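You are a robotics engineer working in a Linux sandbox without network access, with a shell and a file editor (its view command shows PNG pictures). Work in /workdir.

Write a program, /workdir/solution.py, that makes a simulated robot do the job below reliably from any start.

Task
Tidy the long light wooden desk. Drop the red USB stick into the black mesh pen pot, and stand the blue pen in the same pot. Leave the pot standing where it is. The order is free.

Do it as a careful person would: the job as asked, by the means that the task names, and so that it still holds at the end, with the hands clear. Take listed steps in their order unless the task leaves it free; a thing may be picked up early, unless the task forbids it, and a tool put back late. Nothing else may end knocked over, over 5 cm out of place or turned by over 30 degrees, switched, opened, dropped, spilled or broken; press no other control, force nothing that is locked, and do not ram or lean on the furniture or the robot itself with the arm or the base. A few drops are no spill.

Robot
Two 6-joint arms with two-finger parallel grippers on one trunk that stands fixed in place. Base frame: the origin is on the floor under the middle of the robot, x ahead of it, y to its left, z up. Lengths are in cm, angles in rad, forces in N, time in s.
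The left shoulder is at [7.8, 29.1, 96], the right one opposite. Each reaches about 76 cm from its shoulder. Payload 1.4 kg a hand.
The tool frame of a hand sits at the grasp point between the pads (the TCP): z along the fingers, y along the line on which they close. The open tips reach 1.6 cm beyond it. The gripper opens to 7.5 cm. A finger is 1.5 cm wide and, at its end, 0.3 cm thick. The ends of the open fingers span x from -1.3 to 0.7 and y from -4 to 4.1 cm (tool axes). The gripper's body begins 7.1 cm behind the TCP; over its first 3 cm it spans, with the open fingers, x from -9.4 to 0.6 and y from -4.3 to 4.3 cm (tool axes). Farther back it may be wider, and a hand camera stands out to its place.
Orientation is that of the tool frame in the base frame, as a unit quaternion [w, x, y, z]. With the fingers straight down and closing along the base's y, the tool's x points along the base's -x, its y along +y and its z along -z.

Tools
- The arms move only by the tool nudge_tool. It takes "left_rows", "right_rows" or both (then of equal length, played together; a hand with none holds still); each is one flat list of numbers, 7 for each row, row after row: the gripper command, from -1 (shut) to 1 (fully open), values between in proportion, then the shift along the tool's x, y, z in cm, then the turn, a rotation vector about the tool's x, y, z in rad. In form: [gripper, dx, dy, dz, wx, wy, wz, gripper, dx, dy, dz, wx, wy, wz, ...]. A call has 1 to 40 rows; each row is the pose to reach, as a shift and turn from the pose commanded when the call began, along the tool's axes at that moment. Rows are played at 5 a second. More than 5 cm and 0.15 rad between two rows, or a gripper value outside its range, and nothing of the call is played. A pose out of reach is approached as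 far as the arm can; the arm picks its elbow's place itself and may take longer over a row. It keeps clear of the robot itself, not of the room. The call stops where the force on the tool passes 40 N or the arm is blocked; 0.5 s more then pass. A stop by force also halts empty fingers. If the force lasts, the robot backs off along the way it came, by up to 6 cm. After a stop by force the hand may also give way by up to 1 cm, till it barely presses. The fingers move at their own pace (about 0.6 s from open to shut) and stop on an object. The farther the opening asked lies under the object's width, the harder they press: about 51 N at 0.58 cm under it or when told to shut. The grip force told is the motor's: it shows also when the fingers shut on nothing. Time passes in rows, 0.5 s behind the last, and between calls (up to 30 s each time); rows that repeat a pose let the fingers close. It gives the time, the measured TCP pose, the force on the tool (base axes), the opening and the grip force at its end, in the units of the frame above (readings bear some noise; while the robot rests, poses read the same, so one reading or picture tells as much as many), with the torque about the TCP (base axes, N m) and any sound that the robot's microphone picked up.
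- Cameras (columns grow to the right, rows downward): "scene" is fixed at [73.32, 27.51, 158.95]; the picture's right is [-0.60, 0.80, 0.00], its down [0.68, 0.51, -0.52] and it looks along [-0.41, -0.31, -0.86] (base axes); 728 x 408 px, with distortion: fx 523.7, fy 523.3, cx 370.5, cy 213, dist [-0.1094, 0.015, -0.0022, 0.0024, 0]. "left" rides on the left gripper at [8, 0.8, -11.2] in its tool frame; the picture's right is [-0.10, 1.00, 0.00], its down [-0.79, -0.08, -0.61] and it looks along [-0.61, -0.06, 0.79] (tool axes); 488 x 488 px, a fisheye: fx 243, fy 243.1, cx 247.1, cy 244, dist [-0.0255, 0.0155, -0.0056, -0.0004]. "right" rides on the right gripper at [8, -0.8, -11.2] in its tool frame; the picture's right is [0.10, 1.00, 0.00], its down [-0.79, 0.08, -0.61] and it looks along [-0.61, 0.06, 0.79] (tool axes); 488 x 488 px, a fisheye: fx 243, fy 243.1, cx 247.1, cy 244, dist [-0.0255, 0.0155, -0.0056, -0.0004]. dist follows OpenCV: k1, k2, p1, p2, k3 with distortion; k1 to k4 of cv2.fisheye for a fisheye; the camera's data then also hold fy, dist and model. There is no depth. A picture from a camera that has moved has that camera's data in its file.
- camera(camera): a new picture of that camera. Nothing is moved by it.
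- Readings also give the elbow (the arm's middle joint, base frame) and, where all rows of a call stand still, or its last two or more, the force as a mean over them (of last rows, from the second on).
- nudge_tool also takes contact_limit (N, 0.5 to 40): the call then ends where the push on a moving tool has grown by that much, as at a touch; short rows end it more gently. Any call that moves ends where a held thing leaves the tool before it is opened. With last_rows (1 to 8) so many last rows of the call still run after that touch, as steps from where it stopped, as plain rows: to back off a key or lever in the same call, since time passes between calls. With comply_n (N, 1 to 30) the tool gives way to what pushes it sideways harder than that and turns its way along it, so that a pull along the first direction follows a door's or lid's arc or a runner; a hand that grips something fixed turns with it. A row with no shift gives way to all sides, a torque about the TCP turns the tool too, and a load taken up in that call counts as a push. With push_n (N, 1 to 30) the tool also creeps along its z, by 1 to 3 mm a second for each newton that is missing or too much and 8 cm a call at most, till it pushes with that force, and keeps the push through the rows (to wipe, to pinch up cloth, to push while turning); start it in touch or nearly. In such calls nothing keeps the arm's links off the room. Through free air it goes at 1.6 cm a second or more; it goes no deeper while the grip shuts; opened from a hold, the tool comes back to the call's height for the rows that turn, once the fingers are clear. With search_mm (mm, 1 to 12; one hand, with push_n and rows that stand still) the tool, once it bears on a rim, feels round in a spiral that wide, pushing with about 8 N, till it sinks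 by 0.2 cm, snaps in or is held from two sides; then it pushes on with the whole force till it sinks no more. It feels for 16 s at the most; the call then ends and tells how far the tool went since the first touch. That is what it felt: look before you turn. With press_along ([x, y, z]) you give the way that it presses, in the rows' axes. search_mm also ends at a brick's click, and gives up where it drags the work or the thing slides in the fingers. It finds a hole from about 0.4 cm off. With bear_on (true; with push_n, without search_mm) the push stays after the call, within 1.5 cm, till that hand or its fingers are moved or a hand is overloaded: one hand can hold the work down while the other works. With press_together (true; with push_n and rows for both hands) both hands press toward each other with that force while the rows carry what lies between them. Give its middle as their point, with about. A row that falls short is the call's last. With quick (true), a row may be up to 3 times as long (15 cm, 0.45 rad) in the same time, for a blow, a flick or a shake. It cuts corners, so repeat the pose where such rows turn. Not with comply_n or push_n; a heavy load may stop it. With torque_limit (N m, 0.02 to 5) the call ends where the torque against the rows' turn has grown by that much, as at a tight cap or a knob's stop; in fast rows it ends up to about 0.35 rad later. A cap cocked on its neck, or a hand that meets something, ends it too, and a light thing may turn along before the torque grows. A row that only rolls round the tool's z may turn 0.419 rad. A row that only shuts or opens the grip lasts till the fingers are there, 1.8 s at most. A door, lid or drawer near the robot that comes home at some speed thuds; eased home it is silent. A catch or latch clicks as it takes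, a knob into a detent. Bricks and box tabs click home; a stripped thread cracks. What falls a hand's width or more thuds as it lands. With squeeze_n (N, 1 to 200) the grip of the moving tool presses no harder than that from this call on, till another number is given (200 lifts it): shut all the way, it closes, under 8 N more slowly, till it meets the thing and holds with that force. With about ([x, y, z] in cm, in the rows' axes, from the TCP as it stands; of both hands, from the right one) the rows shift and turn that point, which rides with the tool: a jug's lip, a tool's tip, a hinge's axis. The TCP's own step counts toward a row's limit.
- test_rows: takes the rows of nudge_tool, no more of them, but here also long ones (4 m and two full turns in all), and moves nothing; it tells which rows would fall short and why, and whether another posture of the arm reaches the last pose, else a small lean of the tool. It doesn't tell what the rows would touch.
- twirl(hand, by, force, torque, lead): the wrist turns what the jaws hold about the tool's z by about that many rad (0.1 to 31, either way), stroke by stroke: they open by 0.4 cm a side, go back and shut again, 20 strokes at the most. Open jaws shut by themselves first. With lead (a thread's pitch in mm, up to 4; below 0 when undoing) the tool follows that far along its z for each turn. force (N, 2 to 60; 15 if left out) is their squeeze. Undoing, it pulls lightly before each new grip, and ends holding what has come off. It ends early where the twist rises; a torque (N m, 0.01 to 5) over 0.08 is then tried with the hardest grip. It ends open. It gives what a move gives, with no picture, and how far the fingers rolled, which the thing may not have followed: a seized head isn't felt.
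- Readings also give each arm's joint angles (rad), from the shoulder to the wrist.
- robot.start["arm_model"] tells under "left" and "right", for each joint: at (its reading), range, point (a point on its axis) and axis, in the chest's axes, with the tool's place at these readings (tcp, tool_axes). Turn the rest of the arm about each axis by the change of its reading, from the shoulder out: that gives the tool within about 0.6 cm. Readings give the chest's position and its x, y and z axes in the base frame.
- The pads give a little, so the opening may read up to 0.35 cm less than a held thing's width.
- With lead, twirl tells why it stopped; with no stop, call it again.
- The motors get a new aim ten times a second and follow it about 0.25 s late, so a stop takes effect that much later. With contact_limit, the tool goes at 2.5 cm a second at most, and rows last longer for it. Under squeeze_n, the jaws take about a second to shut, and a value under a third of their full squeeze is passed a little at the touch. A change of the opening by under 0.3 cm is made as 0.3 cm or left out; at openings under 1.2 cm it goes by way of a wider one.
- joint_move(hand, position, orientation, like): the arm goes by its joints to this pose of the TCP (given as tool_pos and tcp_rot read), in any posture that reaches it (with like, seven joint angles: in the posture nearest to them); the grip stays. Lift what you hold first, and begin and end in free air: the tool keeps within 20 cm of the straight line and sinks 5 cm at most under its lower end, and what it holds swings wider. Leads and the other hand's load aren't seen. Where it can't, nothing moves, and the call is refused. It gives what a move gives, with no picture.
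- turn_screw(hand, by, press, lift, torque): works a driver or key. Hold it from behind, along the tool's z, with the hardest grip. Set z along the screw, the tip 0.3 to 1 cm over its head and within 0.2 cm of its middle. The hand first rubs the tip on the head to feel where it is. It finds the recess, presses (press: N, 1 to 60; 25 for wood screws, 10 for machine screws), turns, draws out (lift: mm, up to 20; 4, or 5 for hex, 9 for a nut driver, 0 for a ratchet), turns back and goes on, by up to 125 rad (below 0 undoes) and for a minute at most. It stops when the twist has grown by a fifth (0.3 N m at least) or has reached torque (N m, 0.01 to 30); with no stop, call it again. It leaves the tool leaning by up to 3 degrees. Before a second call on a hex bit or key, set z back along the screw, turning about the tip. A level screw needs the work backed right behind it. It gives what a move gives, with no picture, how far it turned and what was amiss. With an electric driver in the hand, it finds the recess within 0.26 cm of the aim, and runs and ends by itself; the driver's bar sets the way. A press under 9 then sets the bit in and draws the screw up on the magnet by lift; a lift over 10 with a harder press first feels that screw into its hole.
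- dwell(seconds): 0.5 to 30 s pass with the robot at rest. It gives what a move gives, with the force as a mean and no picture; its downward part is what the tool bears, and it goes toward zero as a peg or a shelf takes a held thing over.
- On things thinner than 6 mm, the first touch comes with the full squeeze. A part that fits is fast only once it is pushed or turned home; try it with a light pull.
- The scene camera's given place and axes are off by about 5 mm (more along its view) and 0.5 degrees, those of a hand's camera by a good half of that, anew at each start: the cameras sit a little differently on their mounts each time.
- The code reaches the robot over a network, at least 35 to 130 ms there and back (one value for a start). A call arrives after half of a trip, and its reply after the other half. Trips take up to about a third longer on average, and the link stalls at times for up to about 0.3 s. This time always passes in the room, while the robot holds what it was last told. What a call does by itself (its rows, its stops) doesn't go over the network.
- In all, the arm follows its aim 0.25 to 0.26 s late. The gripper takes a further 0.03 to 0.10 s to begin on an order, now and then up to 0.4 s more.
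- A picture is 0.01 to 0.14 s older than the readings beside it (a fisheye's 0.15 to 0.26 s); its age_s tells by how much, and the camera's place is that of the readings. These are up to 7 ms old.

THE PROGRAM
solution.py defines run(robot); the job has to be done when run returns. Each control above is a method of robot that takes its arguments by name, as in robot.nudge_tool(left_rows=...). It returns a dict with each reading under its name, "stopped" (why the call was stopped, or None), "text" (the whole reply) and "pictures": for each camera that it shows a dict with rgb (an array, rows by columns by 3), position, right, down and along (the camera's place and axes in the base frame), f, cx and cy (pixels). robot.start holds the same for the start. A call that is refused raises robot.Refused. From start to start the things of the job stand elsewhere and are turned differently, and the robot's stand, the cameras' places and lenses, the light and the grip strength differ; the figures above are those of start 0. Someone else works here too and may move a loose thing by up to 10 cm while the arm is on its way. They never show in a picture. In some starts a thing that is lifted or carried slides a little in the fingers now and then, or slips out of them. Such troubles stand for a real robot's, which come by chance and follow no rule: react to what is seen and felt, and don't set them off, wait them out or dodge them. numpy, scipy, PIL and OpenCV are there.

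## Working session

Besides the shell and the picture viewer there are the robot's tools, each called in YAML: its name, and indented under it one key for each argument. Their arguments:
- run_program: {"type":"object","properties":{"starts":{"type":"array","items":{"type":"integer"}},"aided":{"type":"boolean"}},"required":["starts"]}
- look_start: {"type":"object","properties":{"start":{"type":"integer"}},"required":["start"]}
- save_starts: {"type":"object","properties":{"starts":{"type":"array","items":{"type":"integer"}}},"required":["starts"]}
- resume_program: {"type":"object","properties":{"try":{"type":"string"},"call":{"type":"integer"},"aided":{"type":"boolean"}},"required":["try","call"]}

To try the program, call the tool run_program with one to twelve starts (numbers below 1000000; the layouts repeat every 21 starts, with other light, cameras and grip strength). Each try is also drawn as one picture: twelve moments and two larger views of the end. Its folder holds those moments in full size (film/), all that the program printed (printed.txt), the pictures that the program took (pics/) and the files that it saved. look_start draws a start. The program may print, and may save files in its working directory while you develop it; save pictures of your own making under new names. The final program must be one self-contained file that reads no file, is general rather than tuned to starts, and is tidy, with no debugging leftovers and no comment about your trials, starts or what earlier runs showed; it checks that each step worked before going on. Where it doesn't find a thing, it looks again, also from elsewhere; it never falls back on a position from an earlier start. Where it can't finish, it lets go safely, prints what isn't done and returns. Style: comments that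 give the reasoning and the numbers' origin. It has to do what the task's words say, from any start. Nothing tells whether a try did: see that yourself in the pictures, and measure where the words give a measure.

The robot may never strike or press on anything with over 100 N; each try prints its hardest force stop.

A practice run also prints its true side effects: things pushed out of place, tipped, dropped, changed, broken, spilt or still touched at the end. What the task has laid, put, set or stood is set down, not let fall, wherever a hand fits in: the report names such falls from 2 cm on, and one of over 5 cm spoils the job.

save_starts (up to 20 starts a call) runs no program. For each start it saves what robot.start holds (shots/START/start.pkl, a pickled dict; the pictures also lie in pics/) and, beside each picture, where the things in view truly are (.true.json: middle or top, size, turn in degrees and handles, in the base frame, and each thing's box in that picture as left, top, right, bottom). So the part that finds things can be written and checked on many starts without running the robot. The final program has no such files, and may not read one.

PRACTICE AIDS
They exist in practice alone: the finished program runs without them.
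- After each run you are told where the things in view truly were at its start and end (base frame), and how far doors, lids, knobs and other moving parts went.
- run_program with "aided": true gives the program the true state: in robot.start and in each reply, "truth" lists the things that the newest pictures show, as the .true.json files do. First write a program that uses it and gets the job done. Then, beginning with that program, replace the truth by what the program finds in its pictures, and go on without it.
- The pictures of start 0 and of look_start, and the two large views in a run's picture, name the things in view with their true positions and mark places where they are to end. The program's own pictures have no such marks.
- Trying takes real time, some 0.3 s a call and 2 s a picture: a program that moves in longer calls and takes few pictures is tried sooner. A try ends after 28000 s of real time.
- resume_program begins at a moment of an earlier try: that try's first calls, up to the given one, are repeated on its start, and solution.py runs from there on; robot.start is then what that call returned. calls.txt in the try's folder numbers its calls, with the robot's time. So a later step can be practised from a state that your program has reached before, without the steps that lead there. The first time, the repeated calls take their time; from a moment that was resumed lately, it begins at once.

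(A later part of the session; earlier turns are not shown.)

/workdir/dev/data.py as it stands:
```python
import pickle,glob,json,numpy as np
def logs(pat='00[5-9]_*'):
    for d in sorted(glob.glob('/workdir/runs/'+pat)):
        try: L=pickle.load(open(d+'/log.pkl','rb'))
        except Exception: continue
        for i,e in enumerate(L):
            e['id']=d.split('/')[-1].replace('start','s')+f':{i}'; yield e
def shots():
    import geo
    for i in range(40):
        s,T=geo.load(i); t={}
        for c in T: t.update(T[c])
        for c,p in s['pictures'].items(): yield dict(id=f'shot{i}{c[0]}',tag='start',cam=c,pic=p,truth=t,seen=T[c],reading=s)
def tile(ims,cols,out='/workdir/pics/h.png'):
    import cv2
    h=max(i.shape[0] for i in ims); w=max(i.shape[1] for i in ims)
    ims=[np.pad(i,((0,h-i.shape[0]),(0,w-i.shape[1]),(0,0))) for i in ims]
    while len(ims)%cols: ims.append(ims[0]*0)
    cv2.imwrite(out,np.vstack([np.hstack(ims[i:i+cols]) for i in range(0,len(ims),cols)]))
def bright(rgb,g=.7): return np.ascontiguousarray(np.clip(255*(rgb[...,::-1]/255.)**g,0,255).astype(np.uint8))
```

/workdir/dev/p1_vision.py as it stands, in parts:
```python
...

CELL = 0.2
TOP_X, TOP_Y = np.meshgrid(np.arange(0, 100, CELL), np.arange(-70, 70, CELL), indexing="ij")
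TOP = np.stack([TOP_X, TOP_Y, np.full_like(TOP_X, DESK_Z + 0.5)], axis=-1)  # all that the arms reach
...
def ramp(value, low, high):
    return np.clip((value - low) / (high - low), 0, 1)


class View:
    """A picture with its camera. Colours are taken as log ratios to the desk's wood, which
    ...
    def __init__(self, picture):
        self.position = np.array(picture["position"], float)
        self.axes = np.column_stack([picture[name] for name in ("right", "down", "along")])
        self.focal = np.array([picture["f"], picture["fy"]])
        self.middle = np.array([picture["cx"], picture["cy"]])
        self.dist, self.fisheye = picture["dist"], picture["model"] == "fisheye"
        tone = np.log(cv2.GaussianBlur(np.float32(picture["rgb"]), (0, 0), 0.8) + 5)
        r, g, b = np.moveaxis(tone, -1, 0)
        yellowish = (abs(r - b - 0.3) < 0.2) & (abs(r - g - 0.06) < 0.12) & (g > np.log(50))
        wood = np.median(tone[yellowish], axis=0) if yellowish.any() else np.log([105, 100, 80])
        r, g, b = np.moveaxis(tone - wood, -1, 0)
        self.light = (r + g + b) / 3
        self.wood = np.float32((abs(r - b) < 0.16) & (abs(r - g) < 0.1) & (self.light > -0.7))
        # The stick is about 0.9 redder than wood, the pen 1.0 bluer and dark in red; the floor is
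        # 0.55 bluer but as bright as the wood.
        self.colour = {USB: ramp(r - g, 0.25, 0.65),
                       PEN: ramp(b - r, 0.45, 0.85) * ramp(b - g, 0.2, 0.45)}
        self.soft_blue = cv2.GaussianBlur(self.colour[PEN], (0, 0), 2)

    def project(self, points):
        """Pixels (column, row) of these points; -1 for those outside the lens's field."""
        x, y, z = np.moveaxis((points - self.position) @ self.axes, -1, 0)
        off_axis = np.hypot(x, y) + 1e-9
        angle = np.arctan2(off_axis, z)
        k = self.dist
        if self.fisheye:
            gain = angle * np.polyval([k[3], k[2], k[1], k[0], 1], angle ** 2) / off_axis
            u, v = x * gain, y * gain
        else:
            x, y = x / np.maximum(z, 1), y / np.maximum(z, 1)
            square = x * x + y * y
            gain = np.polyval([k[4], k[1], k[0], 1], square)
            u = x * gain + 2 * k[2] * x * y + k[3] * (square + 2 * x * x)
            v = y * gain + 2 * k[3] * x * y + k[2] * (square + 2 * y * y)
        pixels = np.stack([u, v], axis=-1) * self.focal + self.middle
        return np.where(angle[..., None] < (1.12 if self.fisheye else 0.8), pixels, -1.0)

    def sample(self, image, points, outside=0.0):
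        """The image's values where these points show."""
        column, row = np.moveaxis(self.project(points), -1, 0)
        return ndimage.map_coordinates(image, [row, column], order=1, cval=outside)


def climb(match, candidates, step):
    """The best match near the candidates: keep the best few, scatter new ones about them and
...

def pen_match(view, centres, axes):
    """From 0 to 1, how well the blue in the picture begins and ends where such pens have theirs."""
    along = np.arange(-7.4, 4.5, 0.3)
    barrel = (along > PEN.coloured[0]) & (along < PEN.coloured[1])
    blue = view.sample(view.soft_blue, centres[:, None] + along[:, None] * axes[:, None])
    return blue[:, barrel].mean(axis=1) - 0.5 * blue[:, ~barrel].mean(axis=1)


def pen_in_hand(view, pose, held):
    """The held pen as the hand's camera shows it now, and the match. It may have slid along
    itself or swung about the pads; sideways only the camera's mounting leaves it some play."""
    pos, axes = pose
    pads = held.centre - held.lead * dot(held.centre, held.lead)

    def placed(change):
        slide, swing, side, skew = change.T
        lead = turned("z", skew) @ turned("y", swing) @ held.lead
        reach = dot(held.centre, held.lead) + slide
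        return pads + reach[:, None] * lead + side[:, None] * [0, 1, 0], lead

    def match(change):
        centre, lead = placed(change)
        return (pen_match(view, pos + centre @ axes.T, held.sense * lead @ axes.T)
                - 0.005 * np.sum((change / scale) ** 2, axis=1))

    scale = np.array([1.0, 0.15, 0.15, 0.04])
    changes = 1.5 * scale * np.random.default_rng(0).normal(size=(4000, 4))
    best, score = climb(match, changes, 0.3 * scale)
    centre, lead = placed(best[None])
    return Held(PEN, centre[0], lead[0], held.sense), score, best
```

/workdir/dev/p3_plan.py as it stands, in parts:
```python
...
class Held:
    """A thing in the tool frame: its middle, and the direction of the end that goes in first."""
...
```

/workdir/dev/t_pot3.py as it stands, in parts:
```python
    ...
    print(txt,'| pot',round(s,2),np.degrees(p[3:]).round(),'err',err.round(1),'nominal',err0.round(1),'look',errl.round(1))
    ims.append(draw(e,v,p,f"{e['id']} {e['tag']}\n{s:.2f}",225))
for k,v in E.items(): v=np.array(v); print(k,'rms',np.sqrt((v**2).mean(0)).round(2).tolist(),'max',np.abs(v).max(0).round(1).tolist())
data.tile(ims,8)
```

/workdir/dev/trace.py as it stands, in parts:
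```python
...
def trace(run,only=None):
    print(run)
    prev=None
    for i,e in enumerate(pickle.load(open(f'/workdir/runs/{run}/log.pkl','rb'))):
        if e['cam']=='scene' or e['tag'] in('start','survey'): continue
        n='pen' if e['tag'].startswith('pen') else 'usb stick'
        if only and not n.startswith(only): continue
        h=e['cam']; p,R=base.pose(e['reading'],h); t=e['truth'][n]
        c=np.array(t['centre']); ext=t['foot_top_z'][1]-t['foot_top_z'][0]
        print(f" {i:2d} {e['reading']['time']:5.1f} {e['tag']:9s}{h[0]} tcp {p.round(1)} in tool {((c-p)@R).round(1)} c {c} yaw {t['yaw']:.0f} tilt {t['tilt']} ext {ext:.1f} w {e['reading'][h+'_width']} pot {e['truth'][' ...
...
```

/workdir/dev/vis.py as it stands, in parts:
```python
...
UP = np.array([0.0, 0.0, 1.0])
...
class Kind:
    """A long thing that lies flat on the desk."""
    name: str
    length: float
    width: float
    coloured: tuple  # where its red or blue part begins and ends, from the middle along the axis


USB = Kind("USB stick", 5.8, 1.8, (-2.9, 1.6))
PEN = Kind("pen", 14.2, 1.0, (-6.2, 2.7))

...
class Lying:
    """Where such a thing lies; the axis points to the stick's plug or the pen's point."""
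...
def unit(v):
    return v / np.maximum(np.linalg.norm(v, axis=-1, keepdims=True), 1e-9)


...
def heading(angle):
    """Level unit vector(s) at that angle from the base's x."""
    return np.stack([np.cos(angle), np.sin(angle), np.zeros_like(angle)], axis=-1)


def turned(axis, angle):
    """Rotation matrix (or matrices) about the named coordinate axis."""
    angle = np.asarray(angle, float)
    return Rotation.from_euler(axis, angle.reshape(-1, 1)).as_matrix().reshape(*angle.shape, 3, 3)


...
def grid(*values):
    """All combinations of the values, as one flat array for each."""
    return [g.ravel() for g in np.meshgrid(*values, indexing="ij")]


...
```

View /workdir/pics/h.png

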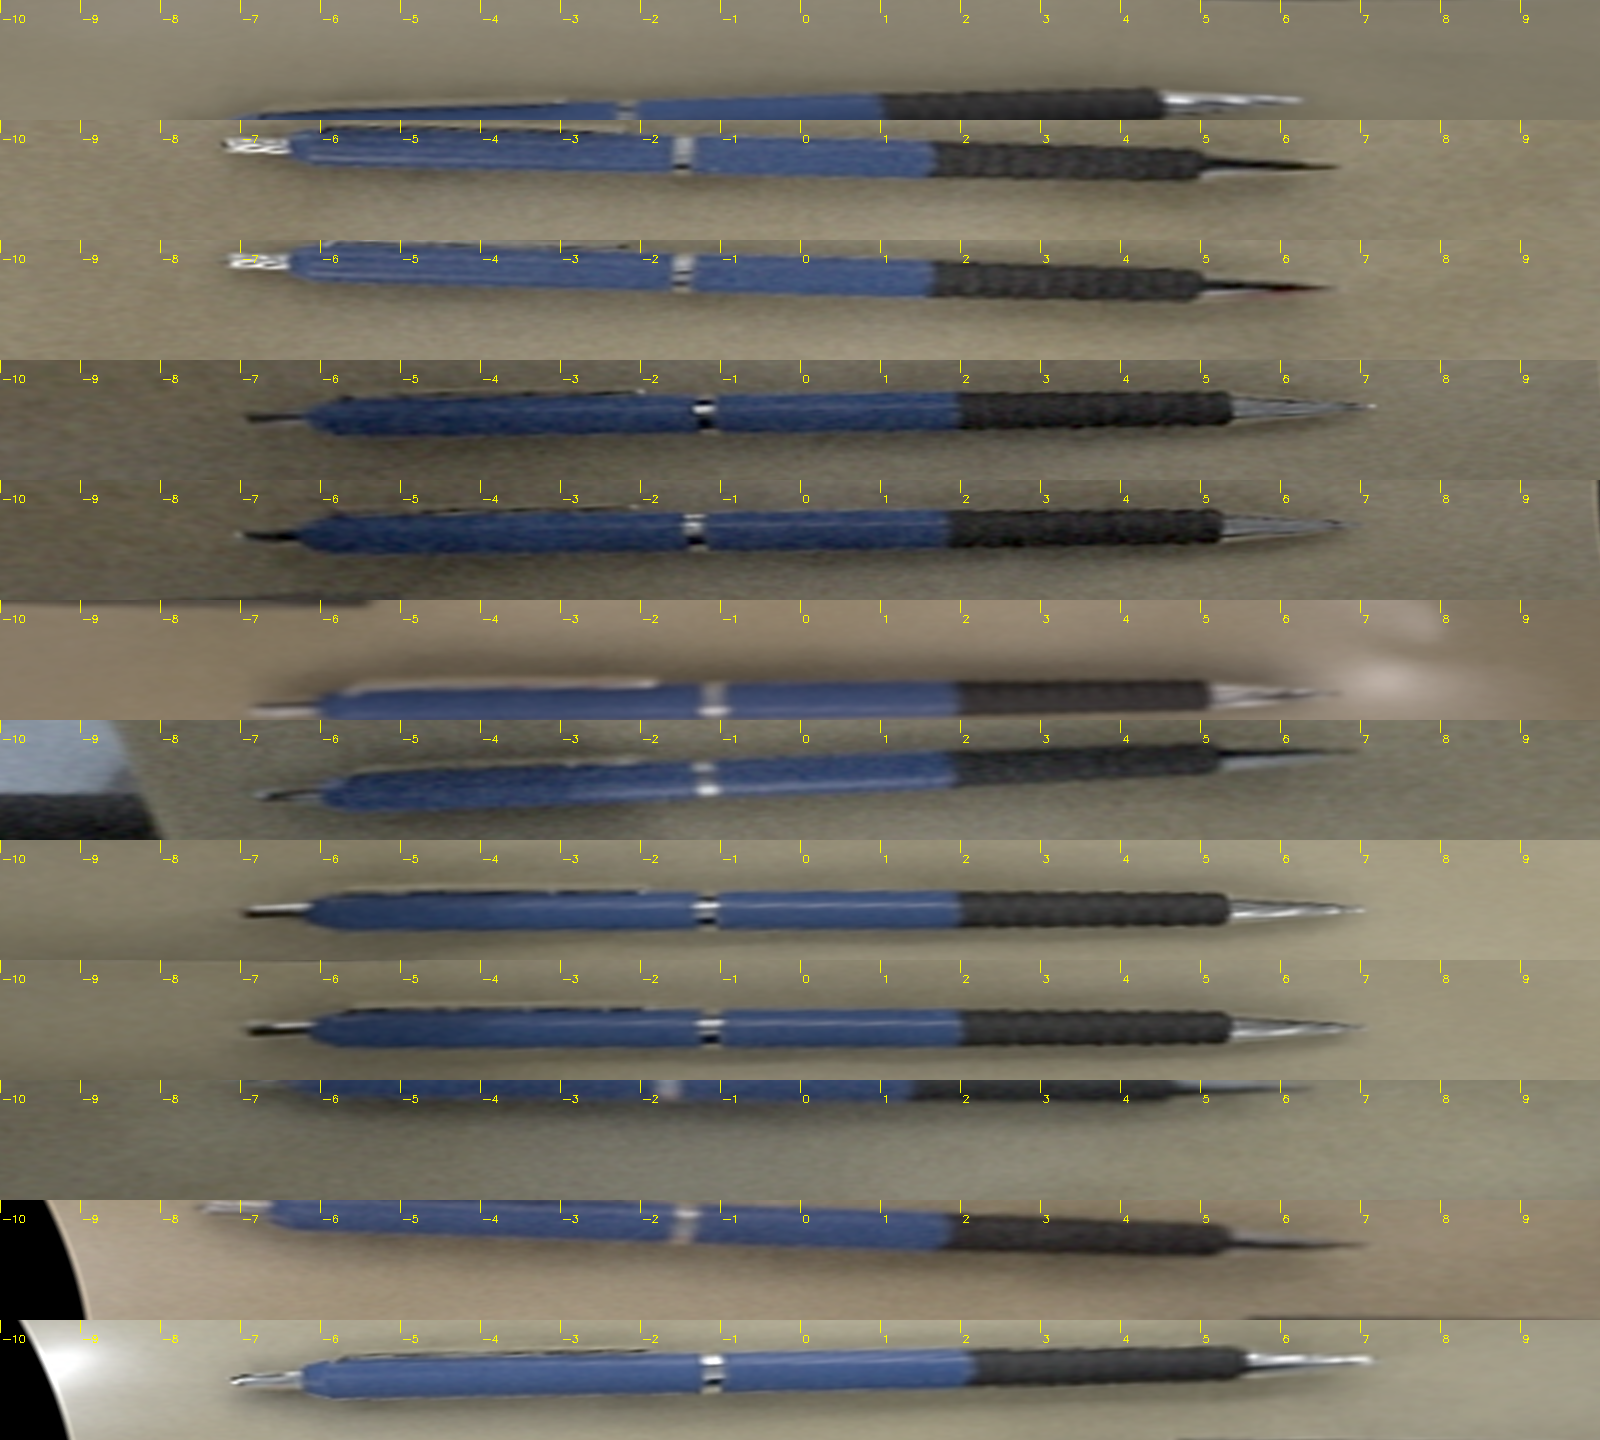

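```bash
cd /workdir/dev; python3 - <<'E'
s=open('p0_head.py').read()
s=s.replace('(-6.2, 2.7))','(-6.2, 2.0))')
open('p0_head.py','w').write(s)
s=open('p1_vision.py').read()
a=s.index('def pen_match'); b=s.index('def pen_in_hand')
s=s[:a]+'''def pen_match(view, centres, axes):
    """Up to 1, how well pens in these places match: blue on the barrel and nowhere beyond it,
    black on the 3.4 cm grip and not round the thin point."""
    def mean(image, begin, end, *sideways):
        points = centres[:, None] + np.linspace(begin, end, int(5 * (end - begin)))[:, None] * axes[:, None]
        across = unit(np.cross(axes[:, None], points - view.position))
        return np.mean([view.sample(image, points + d * across).mean(axis=1) for d in sideways], axis=0)

    begin, end = PEN.coloured
    blue = view.colour[PEN]
    barrel = (mean(blue, begin, end, -0.3, 0, 0.3) - 0.35 * mean(blue, begin - 1.5, begin, 0)
              - 0.35 * mean(blue, end, end + 1.5, 0))
    grip = mean(view.black, end + 1.9, end + 3.4, -0.25, 0.25) - mean(view.black, end + 3.4, end + 4.9, -0.3, 0.3)
    return 0.8 * barrel + 0.2 * grip


'''+s[b:]
s=s.replace("        self.soft_blue = cv2.GaussianBlur(self.colour[PEN], (0, 0), 2)\n","        self.black = ramp(-self.light, 0.3, 0.7) * (1 - self.colour[PEN])\n")
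open('p1_vision.py','w').write(s)
E
cat p0_head.py p1_vision.py p2_arm.py p3_plan.py > vis.py; python3 t_pot3.py | grep -v "_last 0\|pen_part s\|pen_last s" | cut -c1-75,100-200
```

```text
005_s0:25   pen_lift sense -1 pen 0.87 slide 0.2 swing 7 side 0.1 skew 1
005_s0:26   pen_look sense -1 pen 0.90 slide 0.2 swing 6 side 0.1 skew 0 | .1 -0.1 -0.6] nominal [-0.3  0.3 -0.7] look [ 0.1 -0.1 -0.6]
005_s0:28   pen_over sense -1 pen 0.90 slide 0.3 swing 7 side 0.1 skew 1 | .5 -1.6 -0.5] nominal [ 0.2 -1.2 -0.6] look [ 0.3  0.3 -0.7]
005_s1:25   pen_lift sense -1 pen 0.89 slide 0.4 swing 4 side -0.0 skew -1
005_s1:26   pen_look sense -1 pen 0.78 slide 0.4 swing 4 side -0.2 skew -0  [ 0.2  0.  -0.6] nominal [ 0.1 -0.4 -0.9] look [ 0.2  0.  -0.6]
005_s1:28   pen_over sense -1 pen 0.76 slide 0.4 swing 4 side -0.2 skew 0 |0.5  0.6 -0.7] nominal [ 0.3  0.1 -1. ] look [ 0.3 -0.1 -0.6]
005_s13:25  pen_lift sense -1 pen 0.90 slide 0.6 swing 1 side -0.1 skew 0
005_s13:26  pen_look sense -1 pen 0.89 slide 0.6 swing 0 side -0.0 skew -0  [ 0.2  0.4 -0. ] nominal [ 0.1  0.5 -0.6] look [ 0.2  0.4 -0. ]
005_s13:28  pen_over sense -1 pen 0.90 slide 0.6 swing 0 side -0.1 skew -0  [ 0.3 -0.2  0.3] nominal [ 0.2 -0.1 -0.3] look [ 0.3  0.5 -0.2]
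005_s5:25   pen_lift sense  1 pen 0.84 slide -0.2 swing -13 side -0.1 skew 
005_s5:32   pen_lift sense  1 pen 0.89 slide 0.3 swing 1 side 0.2 skew 1
005_s5:33   pen_look sense  1 pen 0.79 slide 0.3 swing -7 side 0.1 skew 2 |[-0.3 -0.5  0.3] nominal [-0.1  0.1 -0.2] look [-0.3 -0.5  0.3]
005_s5:35   pen_over sense  1 pen 0.84 slide 0.3 swing -3 side 0.2 skew 1 |0.2 -0.5  0.6] nominal [-0.   0.1  0.1] look [-0.3 -0.6  0.2]
006_s10:23  pen_lift sense -1 pen 0.81 slide 0.8 swing 2 side 0.1 skew 4
006_s10:24  pen_look sense -1 pen 0.71 slide 1.0 swing 1 side 0.2 skew 1 |  0.5 -0.4  0.8] nominal [ 0.1 -0.4 -0.2] look [ 0.5 -0.4  0.8]
006_s10:26  pen_over sense -1 pen 0.73 slide 1.1 swing 1 side 0.1 skew 1 | 0.3 0.4 0.3] nominal [-0.2  0.5 -0.6] look [ 0.6 -0.4  0.8]
006_s14:29  pen_lift sense -1 pen 0.90 slide 0.2 swing 0 side -0.1 skew 1
006_s14:30  pen_look sense -1 pen 0.91 slide 0.2 swing -0 side -0.0 skew 1  [-0.2 -0.5  0.9] nominal [-0.1 -0.5  0.7] look [-0.2 -0.5  0.9]
006_s14:32  pen_over sense -1 pen 0.90 slide 0.2 swing -0 side 0.0 skew 1 |[ 0.1 -1.  -0.1] nominal [ 0.1 -1.  -0.3] look [-0.1 -0.3  0.8]
006_s17:23  pen_lift sense  1 pen 0.88 slide 0.3 swing -7 side -0.2 skew -1
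006_s17:24  pen_look sense  1 pen 0.78 slide 0.3 swing -9 side -0.2 skew -3r [0.4 0.1 1. ] nominal [ 0.6 -0.7  0.5] look [0.4 0.1 1. ]
006_s17:26  pen_over sense  1 pen 0.86 slide 0.3 swing -6 side -0.2 skew -1r [ 0.4 -0.1  0.3] nominal [ 0.6 -0.9 -0.1] look [0.5 0.2 0.9]
006_s18:23  pen_lift sense -1 pen 0.84 slide 0.1 swing 1 side 0.1 skew 1
006_s18:24  pen_look sense -1 pen 0.90 slide 0.4 swing -2 side 0.1 skew 1 |[ 0.5 -0.6  0.1] nominal [ 0.6 -0.6 -0.3] look [ 0.5 -0.6  0.1]
006_s18:26  pen_over sense -1 pen 0.89 slide 0.3 swing -2 side 0.1 skew 0 |[ 0.5 -0.4  0. ] nominal [ 0.7 -0.5 -0.4] look [ 0.6 -0.3 -0.2]
006_s2:29   pen_lift sense  1 pen 0.91 slide 0.0 swing -6 side -0.1 skew 0
006_s2:30   pen_look sense  1 pen 0.80 slide 0.1 swing -11 side -0.1 skew -rr [0.1 0.4 1.2] nominal [ 0.7 -0.4  0.8] look [0.1 0.4 1.2]
006_s2:32   pen_over sense  1 pen 0.88 slide -0.1 swing 6 side -0.1 skew 1 0.3 0.1 0.7] nominal [ 0.8 -0.7  0.4] look [0.2 0.6 1.1]
006_s3:23   pen_lift sense -1 pen 0.87 slide 0.5 swing 0 side 0.1 skew 1
006_s3:24   pen_look sense -1 pen 0.89 slide 0.6 swing -3 side 0.1 skew 0 |[ 0.3 -1.1  0.7] nominal [ 0.4 -1.1  0. ] look [ 0.3 -1.1  0.7]
006_s3:26   pen_over sense -1 pen 0.88 slide 0.6 swing -3 side 0.1 skew 0 |[ 0.4 -0.9 -0.2] nominal [ 0.6 -0.9 -0.8] look [ 0.2 -1.4  0.5]
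006_s4:17   pen_lift sense -1 pen 0.78 slide 0.3 swing 5 side -0.2 skew -0
006_s4:18   pen_look sense -1 pen 0.85 slide 0.4 swing 2 side -0.1 skew -0  [-0.1 -0.4  0.1] nominal [-0.4 -0.4 -0.2] look [-0.1 -0.4  0.1]
006_s4:20   pen_over sense -1 pen 0.85 slide 0.4 swing 2 side -0.1 skew -0  [ 0.7 -1.6 -0.3] nominal [ 0.4 -1.6 -0.5] look [-0.2 -0.4 -0. ]
006_s6:30   pen_lift sense -1 pen 0.88 slide -0.0 swing 3 side -0.1 skew 0
006_s6:31   pen_look sense -1 pen 0.91 slide 0.0 swing 2 side -0.1 skew 1 |[ 0.3 -0.3 -0.1] nominal [ 0.2 -0.3 -0. ] look [ 0.3 -0.3 -0.1]
006_s6:33   pen_over sense -1 pen 0.90 slide 0.0 swing 2 side -0.1 skew 1 |[ 0.8 -1.   0. ] nominal [ 0.7 -0.9  0. ] look [ 0.1 -0.5 -0.2]
006_s7:29   pen_lift sense -1 pen 0.85 slide 0.0 swing 5 side 0.0 skew 0
006_s7:30   pen_look sense -1 pen 0.88 slide 0.1 swing 4 side 0.1 skew 1 | -0.1  0.  -0.2] nominal [-0.3  0.4 -0.2] look [-0.1  0.  -0.2]
006_s7:32   pen_over sense -1 pen 0.88 slide 0.1 swing 4 side 0.1 skew 1 |  0.5 -0.6 -0.2] nominal [ 0.4 -0.3 -0.1] look [-0.1  0.  -0.3]
006_s8:36   pen_lift sense  1 pen 0.87 slide 0.0 swing 1 side 0.2 skew 1
006_s8:37   pen_look sense  1 pen 0.77 slide 0.2 swing -6 side 0.3 skew -0  [-1.1  0.   0.4] nominal [-0.5 -0.   0.1] look [-1.1  0.   0.4]
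006_s8:39   pen_over sense  1 pen 0.83 slide 0.1 swing -6 side 0.2 skew 1 |[-0.2 -0.2  0.1] nominal [ 0.4 -0.3 -0.2] look [-1.3 -0.3  0.3]
006_s9:23   pen_lift sense -1 pen 0.89 slide 0.2 swing 2 side -0.0 skew 0
006_s9:24   pen_look sense -1 pen 0.90 slide 0.3 swing 5 side -0.0 skew 0 |[-0.1 -1.1  0.1] nominal [-0.4 -0.7 -0.1] look [-0.1 -1.1  0.1]
006_s9:26   pen_over sense -1 pen 0.89 slide 0.3 swing 5 side -0.0 skew 1 |[ 0.7 -2.4 -0.5] nominal [ 0.4 -2.1 -0.6] look [-0.2 -1.1  0.1]
pen_look rms [[0.39, 0.52, 0.59], [0.39, 0.52, 0.48], [0.39, 0.52, 0.59]] m7, 1.1, 0.9], [1.1, 1.1, 1.2]]
pen_over rms [[0.48, 1.01, 0.39], [0.46, 0.92, 0.5], [0.47, 0.58, 0.58]] ma, 2.1, 1.0], [1.3, 1.4, 1.1]]
pen_part rms [[0.27, 0.46, 0.28], [0.24, 0.41, 0.59], [0.48, 0.6, 0.6]] max 0.9, 1.3], [1.4, 1.3, 1.2]]
pen_last rms [[0.41, 0.53, 0.4], [0.43, 0.56, 0.31], [0.55, 0.7, 0.68]] max 1.1, 0.6], [1.3, 1.4, 1.3]]
```

```bash
cd /workdir/dev; python3 - <<'E'
s=open('p1_vision.py').read()
s=s.replace('''                - 0.005 * np.sum((change / scale) ** 2, axis=1))

    scale = np.array([1.0, 0.15, 0.15, 0.04])
    changes = 1.5 * scale * np.random.default_rng(0).normal(size=(4000, 4))
    best, score = climb(match, changes, 0.3 * scale)''','''                - 0.01 * np.log1p((change / usual) ** 2).sum(axis=1))

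    usual, most = np.array([[0.7, 0.06, 0.3, 0.04], [2.5, 0.8, 0.5, 0.1]])
    changes = most * np.random.default_rng(0).uniform(-1, 1, size=(6000, 4))
    best, score = climb(match, changes, 0.15 * most)''')
open('p1_vision.py','w').write(s)
E
cat p0_head.py p1_vision.py p2_arm.py p3_plan.py > vis.py
cat > t_hand.py <<'E'
import data,numpy as np,base
from vis import *
for e in data.logs('00[569]*'):
    if e['cam']=='scene' or e['tag'] not in ('pen_grip','pen_lift','pen_over'): continue
    pose=base.pose(e['reading'],e['cam']); t=e['truth']['pen']
    if e['tag']=='pen_grip':
        ax=heading(np.radians(t['yaw'])); sense=int(np.sign(ax@pose[1][:,0])); lead=sense*ax@pose[1]; lead[1]=0; lead=unit(lead); continue
    if e['reading'][e['cam']+'_width']<.5: continue
    v=View(e['pic']); out=''
    for sl,sw in [(0,0),(0,-15),(0,15),(0,-30),(1.2,0),(-1.2,-20)]:
        l=turned('y',np.radians(sw))@lead
        held=Held(PEN,np.array([-.1,0,1])+l*(7.1-(2.2 if sense>0 else 2.5)+sl),l,sense)
        h,sc,ch=pen_in_hand(v,pose,held); out+=f" | {sc:.2f} {ch[0]+sl:4.1f} {np.degrees(ch[1])+sw:3.0f}"
    print(f"{e['id']:11s} {e['tag']} {sense:2d}",out)
E
python3 t_hand.py
```

```text
005_s0:25   pen_lift -1  | 0.86  0.0   2 | 0.84  0.2   7 | 0.86  0.2   6 | 0.84  0.2   4 | 0.85  0.3   2 | 0.83  0.2   6
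005_s0:28   pen_over -1  | 0.89  0.2   5 | 0.87  0.2   6 | 0.89  0.3   7 | 0.86  0.2   5 | 0.88  0.2   5 | 0.85  0.2   5
005_s1:25   pen_lift -1  | 0.88  0.4   3 | 0.86  0.4   3 | 0.87  0.4   3 | 0.86  0.4   1 | 0.88  0.4   3 | 0.84  0.4   2
005_s1:28   pen_over -1  | 0.76  0.4   4 | 0.73  0.4   3 | 0.74  0.4   3 | 0.71  0.3   2 | 0.76  0.4   4 | 0.71  0.5   0
005_s13:25  pen_lift -1  | 0.90  0.6   1 | 0.86  0.6   1 | 0.87  0.6   1 | 0.85  0.6  -0 | 0.90  0.6   1 | 0.84  0.6   0
005_s13:28  pen_over -1  | 0.90  0.6   0 | 0.86  0.6  -0 | 0.86  0.6  -0 | 0.85  0.5  -1 | 0.90  0.6   0 | 0.84  0.6  -1
005_s5:25   pen_lift  1  | 0.82 -0.2 -12 | 0.85 -0.2 -13 | 0.81 -0.0 -14 | 0.82 -0.0 -16 | 0.81 -0.2 -13 | 0.83 -0.2 -16
005_s5:32   pen_lift  1  | 0.89  0.3   1 | 0.86  0.3   1 | 0.86  0.1   6 | 0.86  0.3  -0 | 0.88  0.3   1 | 0.85  0.3   1
005_s5:35   pen_over  1  | 0.84  0.3  -3 | 0.82  0.3  -3 | 0.81  0.4  -3 | 0.80  0.3  -4 | 0.83  0.3  -3 | 0.79  0.3  -4
006_s10:23  pen_lift -1  | 0.80  0.8   2 | 0.77  0.9  -0 | 0.78  0.8   2 | 0.77  0.9  -1 | 0.81  1.0  -0 | 0.76  0.9  -1
006_s10:26  pen_over -1  | 0.72  1.1   1 | 0.69  1.1   1 | 0.69  1.1   1 | 0.68  1.0  -0 | 0.73  1.1   1 | 0.68  1.0   1
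006_s14:29  pen_lift -1  | 0.89  0.2   0 | 0.87  0.2  -0 | 0.87  0.1   3 | 0.87  0.2  -1 | 0.89  0.2   0 | 0.85  0.2  -1
006_s14:32  pen_over -1  | 0.90  0.2  -0 | 0.88  0.2  -1 | 0.88  0.2  -1 | 0.87  0.2  -2 | 0.89  0.2  -0 | 0.86  0.2  -1
006_s17:23  pen_lift  1  | 0.87  0.3  -4 | 0.87  0.4 -10 | 0.85  0.3  -7 | 0.85  0.4 -11 | 0.87  0.3  -5 | 0.85  0.4 -11
006_s17:26  pen_over  1  | 0.86  0.2  -2 | 0.85  0.3  -6 | 0.83  0.2  -4 | 0.82  0.2  -8 | 0.85  0.2  -3 | 0.82  0.2  -6
006_s18:23  pen_lift -1  | 0.84  0.1   1 | 0.82  0.3  -2 | 0.81  0.2   1 | 0.81  0.3  -3 | 0.83  0.4  -2 | 0.80  0.3  -2
006_s18:26  pen_over -1  | 0.88  0.3  -2 | 0.86  0.3  -2 | 0.86  0.3  -2 | 0.85  0.3  -4 | 0.88  0.3  -2 | 0.84  0.3  -3
006_s2:29   pen_lift  1  | 0.90  0.0  -2 | 0.89  0.0  -7 | 0.87  0.0  -6 | 0.87  0.1 -10 | 0.88  0.0  -2 | 0.87  0.0  -7
006_s2:32   pen_over  1  | 0.87 -0.1   6 | 0.85  0.1  -9 | 0.86 -0.1   7 | 0.83  0.1  -8 | 0.85 -0.1   6 | 0.82 -0.0  -6
006_s3:23   pen_lift -1  | 0.87  0.5   0 | 0.84  0.5  -0 | 0.84  0.3   2 | 0.84  0.4  -1 | 0.87  0.6  -0 | 0.82  0.5  -0
006_s3:26   pen_over -1  | 0.87  0.6  -3 | 0.85  0.6  -4 | 0.84  0.6  -4 | 0.84  0.6  -5 | 0.87  0.6  -3 | 0.83  0.6  -4
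006_s4:17   pen_lift -1  | 0.78  0.3   5 | 0.76  0.3   4 | 0.77  0.3   4 | 0.76  0.2   3 | 0.77  0.3   5 | 0.74  0.3   4
006_s4:20   pen_over -1  | 0.85  0.4   2 | 0.82  0.4   2 | 0.83  0.5   5 | 0.83  0.4   3 | 0.84  0.4   2 | 0.80  0.5   4
006_s6:30   pen_lift -1  | 0.88 -0.0   3 | 0.85 -0.0   3 | 0.86  0.0   2 | 0.85 -0.0   1 | 0.87 -0.0   3 | 0.84 -0.0   2
006_s6:33   pen_over -1  | 0.90  0.0   2 | 0.87  0.0   1 | 0.88  0.0   1 | 0.86  0.1  -2 | 0.89  0.0   1 | 0.85  0.0   1
006_s7:29   pen_lift -1  | 0.84  0.0   5 | 0.83  0.0   4 | 0.83  0.0   5 | 0.83 -0.1   3 | 0.83  0.0   5 | 0.81  0.0   4
006_s7:32   pen_over -1  | 0.87  0.1   4 | 0.86  0.1   4 | 0.86  0.1   4 | 0.86  0.0   2 | 0.86  0.1   4 | 0.84  0.1   3
006_s8:36   pen_lift  1  | 0.87  0.0   1 | 0.85  0.4  -6 | 0.85  0.0   1 | 0.84  0.2  -2 | 0.86  0.0   1 | 0.83  0.4  -6
006_s8:39   pen_over  1  | 0.82  0.1  -6 | 0.81  0.2  -7 | 0.80 -0.3   8 | 0.80  0.2  -8 | 0.81  0.1  -6 | 0.79  0.2  -7
006_s9:23   pen_lift -1  | 0.88  0.2   1 | 0.86  0.2   1 | 0.86  0.3   4 | 0.85  0.2   0 | 0.87  0.2   1 | 0.84  0.2   0
006_s9:26   pen_over -1  | 0.88  0.2   1 | 0.86  0.2   1 | 0.87  0.3   4 | 0.86  0.3   3 | 0.87  0.2   1 | 0.84  0.3   4
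009_s14:25  pen_lift -1  | 0.87  0.6   1 | 0.84  0.5   0 | 0.84  0.4   4 | 0.84  0.5  -1 | 0.87  0.6   1 | 0.82  0.5   0
009_s2:30   pen_lift  1  | 0.90  0.2  -5 | 0.89  0.3  -7 | 0.88  0.3  -6 | 0.87  0.3  -8 | 0.89  0.2  -5 | 0.87  0.3  -7
009_s5:30   pen_lift  1  | 0.86 -0.7  -3 | 0.85 -0.3 -15 | 0.83 -0.4  -6 | 0.82 -0.3  -9 | 0.84 -0.7  -3 | 0.83 -0.6  -5
009_s7:23   pen_lift -1  | 0.84 -0.1   5 | 0.83 -0.1   4 | 0.83 -0.2   8 | 0.83 -0.1   3 | 0.83 -0.1   5 | 0.82 -0.1   4
009_s8:29   pen_lift  1  | 0.73  0.3  -1 | 0.71  0.5  -7 | 0.70  0.3  -5 | 0.70  0.2  -6 | 0.73  0.3  -1 | 0.69  0.7 -10
```

```bash
cd /workdir/dev; cat >> p1_vision.py <<'E'


def find_lying(view, kind):
    """The thing lying flat on the desk, or None: the best patch of its colour, size and shape
    with wood round it in the picture laid flat."""
    flat = view.sample(view.colour[kind], TOP) > 0.5
    flat = cv2.morphologyEx(np.uint8(flat), cv2.MORPH_CLOSE, np.ones((5, 5)))  # over ring and label
    labels = ndimage.label(flat)[0]
    begin, end = kind.coloured
    best, least = None, np.inf
    for label, box in enumerate(ndimage.find_objects(labels), 1):
        points = TOP[box][labels[box] == label]
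        if len(points) * CELL ** 2 < 2:
            continue
        middle = points.mean(axis=0)
        axis = np.linalg.svd(points - middle, full_matrices=False)[2][0]
        across = np.cross(UP, axis)
        along, aside = (points - middle) @ axis, (points - middle) @ across
        length, width = np.ptp(along) + CELL, np.sqrt(12) * aside.std()
        middle = middle + axis * (along.max() + along.min()) / 2
        beside = middle + np.concatenate([np.outer(along, axis) + side * (width / 2 + 1.2) * across
                                          for side in (-1, 1)])
        misfit = max(abs(length / (end - begin) - 1) / 0.3, abs(width - kind.width) / 1.0)
        if misfit < min(least, 1) and view.sample(view.wood, beside).mean() > 0.25:
            # The plug, or the pen's black grip, goes on from one end where the other has wood.
            beyond = np.linspace(0.3, 1.0 if kind is USB else 3.0, 8)[:, None] + length / 2
            bare = [view.sample(view.wood, middle + sign * beyond * axis + d * across).mean()
                    for sign in (1, -1) for d in (-0.25, 0.25)]
            axis = axis if bare[0] + bare[1] < bare[2] + bare[3] else -axis
            best, least = Lying(middle - axis * (begin + end) / 2, axis), misfit
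    return best
E
cat p0_head.py p1_vision.py p2_arm.py p3_plan.py > vis.py
cat > t_lying.py <<'E'
import data,numpy as np,sys,itertools,cv2,time
from vis import *
N={USB:'usb stick',PEN:'pen'}
stat={}; ims=[]
def crop(e,v,c,txt):
    im=data.bright(e['pic']['rgb']); u=v.project(c); d=np.linalg.norm(c-v.position); r=11/d*v.focal[0]; k=100/r
    im=cv2.warpAffine(im,np.array([[k,0,100-k*u[0]],[0,k,100-k*u[1]]]),(200,200),flags=cv2.INTER_CUBIC)
    for j,t in enumerate(txt.split('\n')): cv2.putText(im,t,(2,12+13*j),0,.42,(0,255,255),1)
    return im
src=itertools.chain((e for e in data.shots() if e['cam']=='scene'),(e for e in data.logs(sys.argv[1] if len(sys.argv)>1 else '00[5-9]*') if e['tag'] in('survey','usb_high','usb_low','pen_high','pen_low') and not(e['cam']=='scene' and e['tag']!='survey')))
for e in src:
    v=View(e['pic'])
    for k in (USB,PEN):
        if e['tag'][:3] in('usb','pen') and e['tag'][:3]!=N[k][:3]: continue
        t=e['truth'][N[k]]; c=np.array(t['centre']); ly=find_lying(v,k); key=(N[k],e['tag'],e['cam']=='scene')
        S=stat.setdefault(key,dict(n=0,miss=0,flip=0,far=0,e=[])); S['n']+=1
        if ly is None:
            S['miss']+=1
            if key[1]!='survey' or key[2]: ims.append(crop(e,v,c,f"{e['id']} {e['tag']}\nmiss {N[k]}"))
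            continue
        d=np.hypot(*(ly.centre-c)[:2]); a=np.degrees(np.arccos(np.clip(ly.axis@heading(np.radians(t['yaw'])),-1,1)))
        if d>(6 if key[1]=='survey' and not key[2] else 2.5) and a<90 or d>8: S['far']+=1; ims.append(crop(e,v,ly.centre,f"{e['id']} {e['tag']}\nfar {N[k]} {d:.1f}"))
        elif a>90: S['flip']+=1; ims.append(crop(e,v,c,f"{e['id']} {e['tag']}\nflip {N[k]}"))
        else: S['e'].append([d,a])
for k,S in stat.items(): E=np.array(S.pop('e')); print(k,S,E.mean(0).round(1),E.max(0).round(1))
print(len(ims))
if ims: data.tile(ims[:54],9)
E
time python3 t_lying.py
```

```text
('usb stick', 'start', True) {'n': 40, 'miss': 0, 'flip': 1, 'far': 0} [0.8 1.2] [1.4 4.3]
('pen', 'start', True) {'n': 40, 'miss': 24, 'flip': 1, 'far': 0} [0.9 1. ] [1.8 2.7]
('usb stick', 'survey', True) {'n': 32, 'miss': 0, 'flip': 0, 'far': 0} [0.6 1.7] [1.4 4.3]
('pen', 'survey', True) {'n': 32, 'miss': 14, 'flip': 0, 'far': 0} [0.8 1.3] [1.8 2.7]
('usb stick', 'survey', False) {'n': 64, 'miss': 9, 'flip': 14, 'far': 5} [2.2 2.7] [6.  9.6]
('pen', 'survey', False) {'n': 64, 'miss': 36, 'flip': 0, 'far': 2} [1.9 1.8] [4.  5.7]
('usb stick', 'usb_high', False) {'n': 40, 'miss': 0, 'flip': 0, 'far': 0} [0.8 1.9] [2.3 4.3]
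('usb stick', 'usb_low', False) {'n': 40, 'miss': 1, 'flip': 2, 'far': 0} [0.6 1.9] [1.6 6.4]
('pen', 'pen_high', False) {'n': 41, 'miss': 2, 'flip': 1, 'far': 0} [0.9 1.7] [2.  5.1]
('pen', 'pen_low', False) {'n': 40, 'miss': 1, 'flip': 0, 'far': 0} [0.6 1.7] [1.7 5. ]
68
real	0m18.002s
user	0m15.826s
sys	0m2.030s
```

View /workdir/pics/h.png

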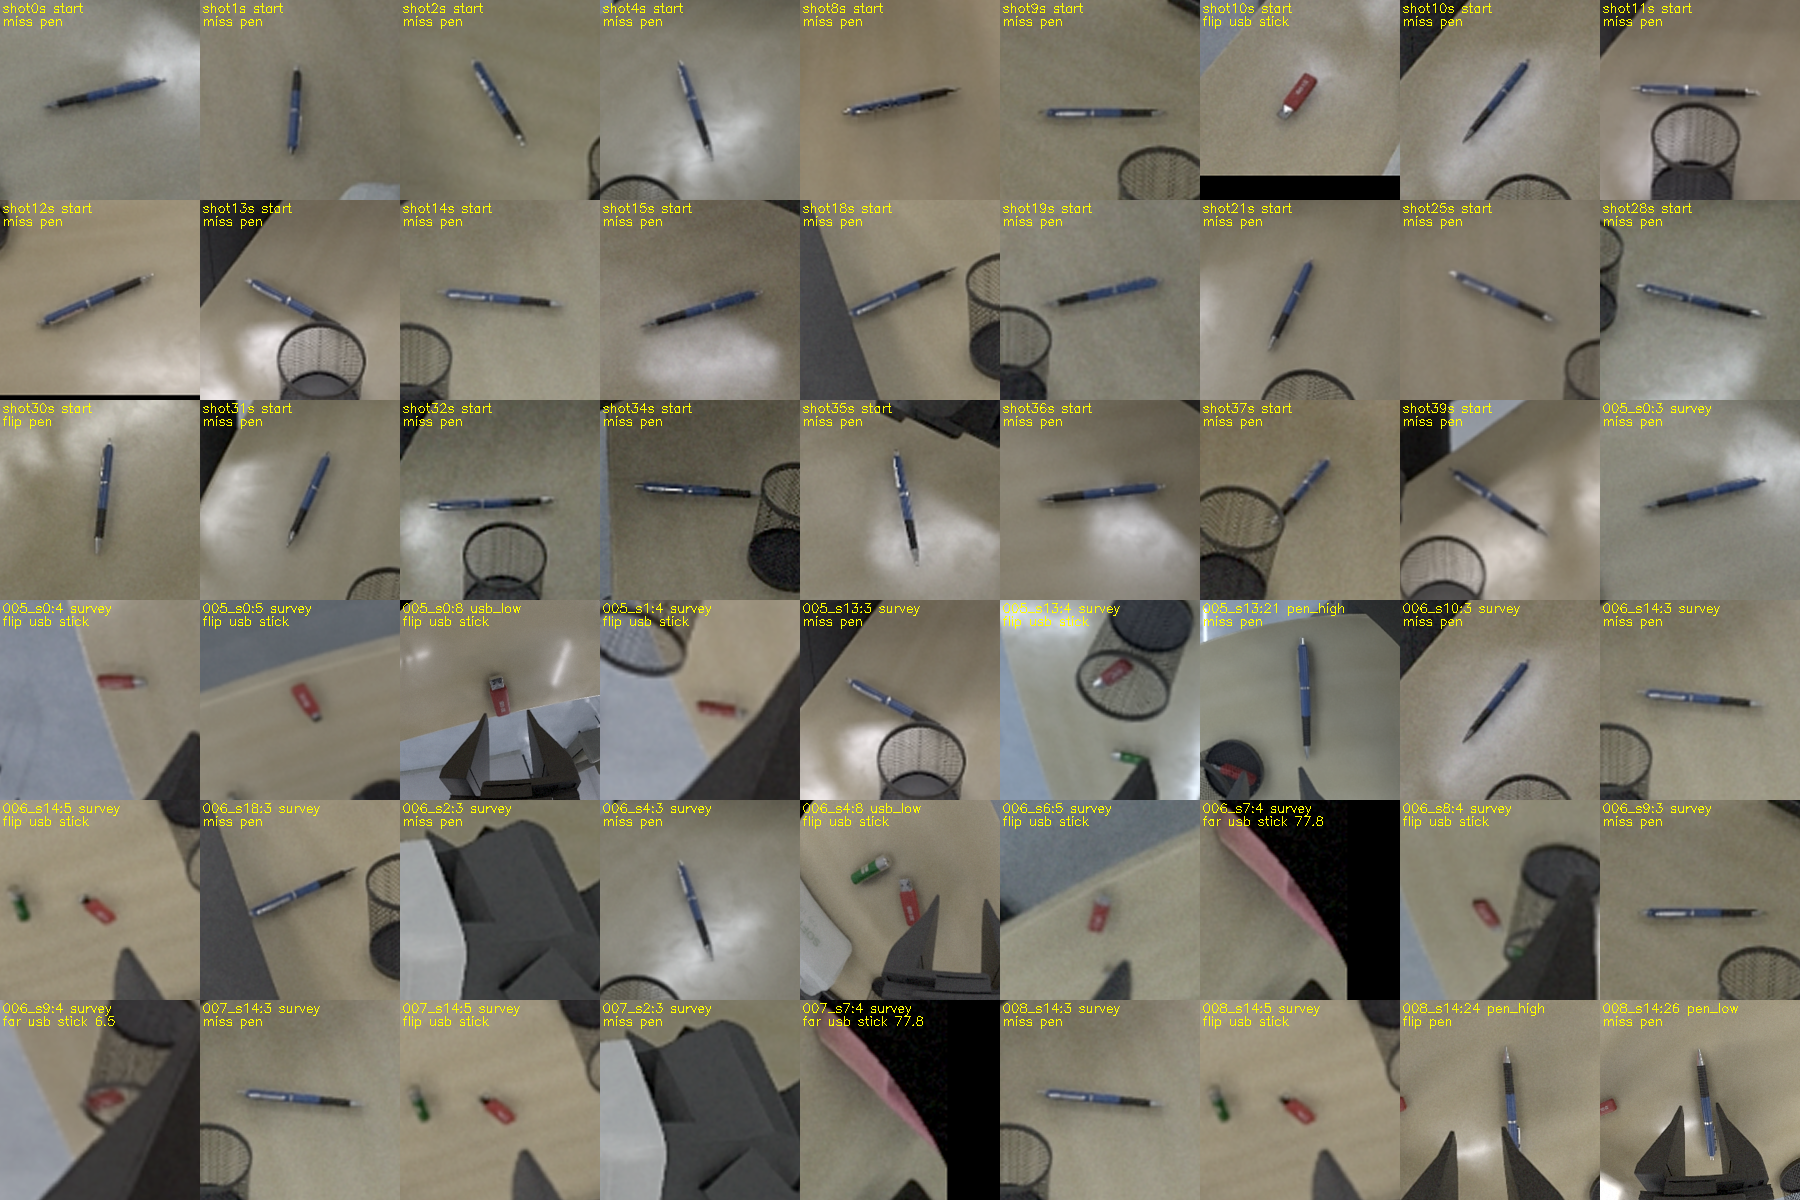

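```bash
cd /workdir/dev; python3 - <<'E'
s=open('p0_head.py').read()
s=s.replace('''    coloured: tuple  # where its red or blue part begins and ends, from the middle along the axis
''','''    marks: tuple  # from the middle: where its red or blue begins and ends, and its plug or grip ends
''').replace('(-2.9, 1.6))','(-2.9, 1.6, 2.9))').replace('(-6.2, 2.0))','(-6.2, 2.0, 5.4))')
open('p0_head.py','w').write(s)
s=open('p1_vision.py').read()
a=s.index("        # The stick is about"); b=s.index("    def project")
s=s[:a]+'''        # Red is about 0.9 redder than wood, blue 1.0 bluer. Both are dark in the other channels,
        # which tells them from the pink box and the bluish floor.
        self.colour = {USB: ramp(r - g, 0.25, 0.65) * ramp(-g, 0.1, 0.4),
                       PEN: ramp(b - r, 0.35, 0.8) * ramp(-r, 0.15, 0.5)}
        # The pen's grip is black; the plug mirrors the room and is only known to differ from wood.
        nearby = cv2.GaussianBlur(self.light * self.wood, (0, 0), 12) / (
            cv2.GaussianBlur(self.wood, (0, 0), 12) + 1e-3)
        odd = np.maximum(ramp(abs(self.light - nearby), 0.15, 0.5), ramp(abs(b - r), 0.1, 0.3))
        self.tail = {USB: odd * (1 - self.colour[USB]),
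                     PEN: ramp(-self.light, 0.3, 0.7) * (1 - self.colour[PEN])}

'''+s[b:]
a=s.index('def pen_match'); b=s.index('def pen_in_hand')
s=s[:a]+'''def thing_match(view, kind, centres, axes):
    """Up to 1, how well sticks or pens in these places match: their colour on the body and not
    round it, then the plug or grip, which also tells which way they point."""
    def mean(image, begin, end, *offsets):
        along = np.linspace(begin, end, int(3 * (end - begin)) + 3)[:, None]
        points = centres[:, None] + along * axes[:, None]
        across = unit(np.cross(axes[:, None], points - view.position))
        return np.mean([view.sample(image, points + side * d * across).mean(axis=1)
                        for d in offsets for side in (-1, 1)], axis=0)

    begin, end, tail_end = kind.marks
    colour, tail, half = view.colour[kind], view.tail[kind], kind.width / 2
    body = (mean(colour, begin, end, 0.2 * half, 0.7 * half)
            - 0.7 * mean(colour, begin, end, half + 0.2, half + 0.8)
            - 0.35 * (mean(colour, begin - 1.5, begin, 0.2) + mean(colour, end, end + 1.5, 0.2)))
    ending = mean(tail, tail_end - 1.2, tail_end, 0.25) - mean(tail, tail_end, tail_end + 1.2, 0.3)
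    return 0.8 * body + 0.2 * ending


def find_lying(view, kind):
    """The thing lying flat on the desk, or None. The search starts from the narrow patches of its
    colour in the picture laid flat."""
    flat = view.sample(view.colour[kind], TOP)
    seeds = TOP[ndimage.white_tophat(flat, 11) > 0.4]
    if not len(seeds):
        return None, 0
    seeds = seeds[::len(seeds) // 150 + 1]
    index, angle = grid(np.arange(len(seeds)), np.radians(np.arange(0, 360, 10)))

    def placed(poses):
        axes = heading(poses[:, 3])
        return poses[:, :3] - axes * np.mean(kind.marks[:2]), axes

    best, score = climb(lambda poses: thing_match(view, kind, *placed(poses)),
                        np.column_stack([seeds[index], angle]), np.array([0.5, 0.5, 0, 0.1]))
    centres, axes = placed(best[None])
    return Lying(centres[0], axes[0]), score


'''+s[b:s.index('\n\ndef find_lying')]
s=s.replace("pen_match(view, pos","thing_match(view, PEN, pos").replace("CELL = 0.2","CELL = 0.3")
open('p1_vision.py','w').write(s)
t=open('t_lying.py').read()
t=t.replace("ly=find_lying(v,k);","ly,sc=find_lying(v,k); ly=ly if sc>TH else None;").replace("stat={}","TH=.2; stat={}").replace('{N[k]}"','{N[k]} {sc:.2f}"').replace('{d:.1f}"','{d:.1f} {sc:.2f}"').replace("append([d,a])","append([d,a,sc])").replace("E.max(0).round(1))","E.max(0).round(1),np.sort(E[:,2])[:5].round(2))").replace("if key[1]!='survey' or key[2]:","if True:").replace("S['flip']+=1; ims.append","S['flip']+=1; key[1]=='survey' and not key[2] or ims.append")
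open('t_lying.py','w').write(t)
E
cat p0_head.py p1_vision.py p2_arm.py p3_plan.py > vis.py; time python3 t_lying.py
```

```text
('usb stick', 'start', True) {'n': 40, 'miss': 0, 'flip': 0, 'far': 0} [0.8 2.  0.6] [1.5 6.6 0.8] [0.46 0.47 0.48 0.55 0.55]
('pen', 'start', True) {'n': 40, 'miss': 0, 'flip': 0, 'far': 0} [0.9 1.1 0.6] [2.2 3.  0.8] [0.31 0.36 0.37 0.37 0.42]
('usb stick', 'survey', True) {'n': 32, 'miss': 0, 'flip': 0, 'far': 0} [0.6 2.2 0.6] [1.5 6.5 0.7] [0.43 0.48 0.48 0.48 0.48]
('pen', 'survey', True) {'n': 32, 'miss': 4, 'flip': 0, 'far': 0} [0.7 1.5 0.6] [2.2 3.7 0.7] [0.38 0.43 0.43 0.45 0.45]
('usb stick', 'survey', False) {'n': 64, 'miss': 0, 'flip': 12, 'far': 10} [1.7 5.3 0.5] [ 4.6 28.   0.7] [0.31 0.33 0.36 0.4  0.4 ]
('pen', 'survey', False) {'n': 64, 'miss': 0, 'flip': 0, 'far': 3} [2.  2.1 0.6] [5.9 6.3 0.8] [0.26 0.32 0.32 0.33 0.33]
('usb stick', 'usb_high', False) {'n': 40, 'miss': 0, 'flip': 0, 'far': 0} [0.8 2.2 0.8] [2.3 5.7 0.8] [0.72 0.73 0.74 0.74 0.74]
('usb stick', 'usb_low', False) {'n': 40, 'miss': 0, 'flip': 1, 'far': 1} [0.6 1.8 0.8] [1.6 5.2 0.8] [0.63 0.71 0.72 0.72 0.72]
('pen', 'pen_high', False) {'n': 41, 'miss': 0, 'flip': 0, 'far': 0} [0.9 1.7 0.8] [2.  5.  0.9] [0.59 0.62 0.72 0.76 0.77]
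('pen', 'pen_low', False) {'n': 40, 'miss': 0, 'flip': 1, 'far': 0} [0.6 1.8 0.8] [1.6 4.8 0.9] [0.67 0.78 0.8  0.8  0.8 ]
20
real	1m20.223s
user	1m19.771s
sys	0m0.555s
```

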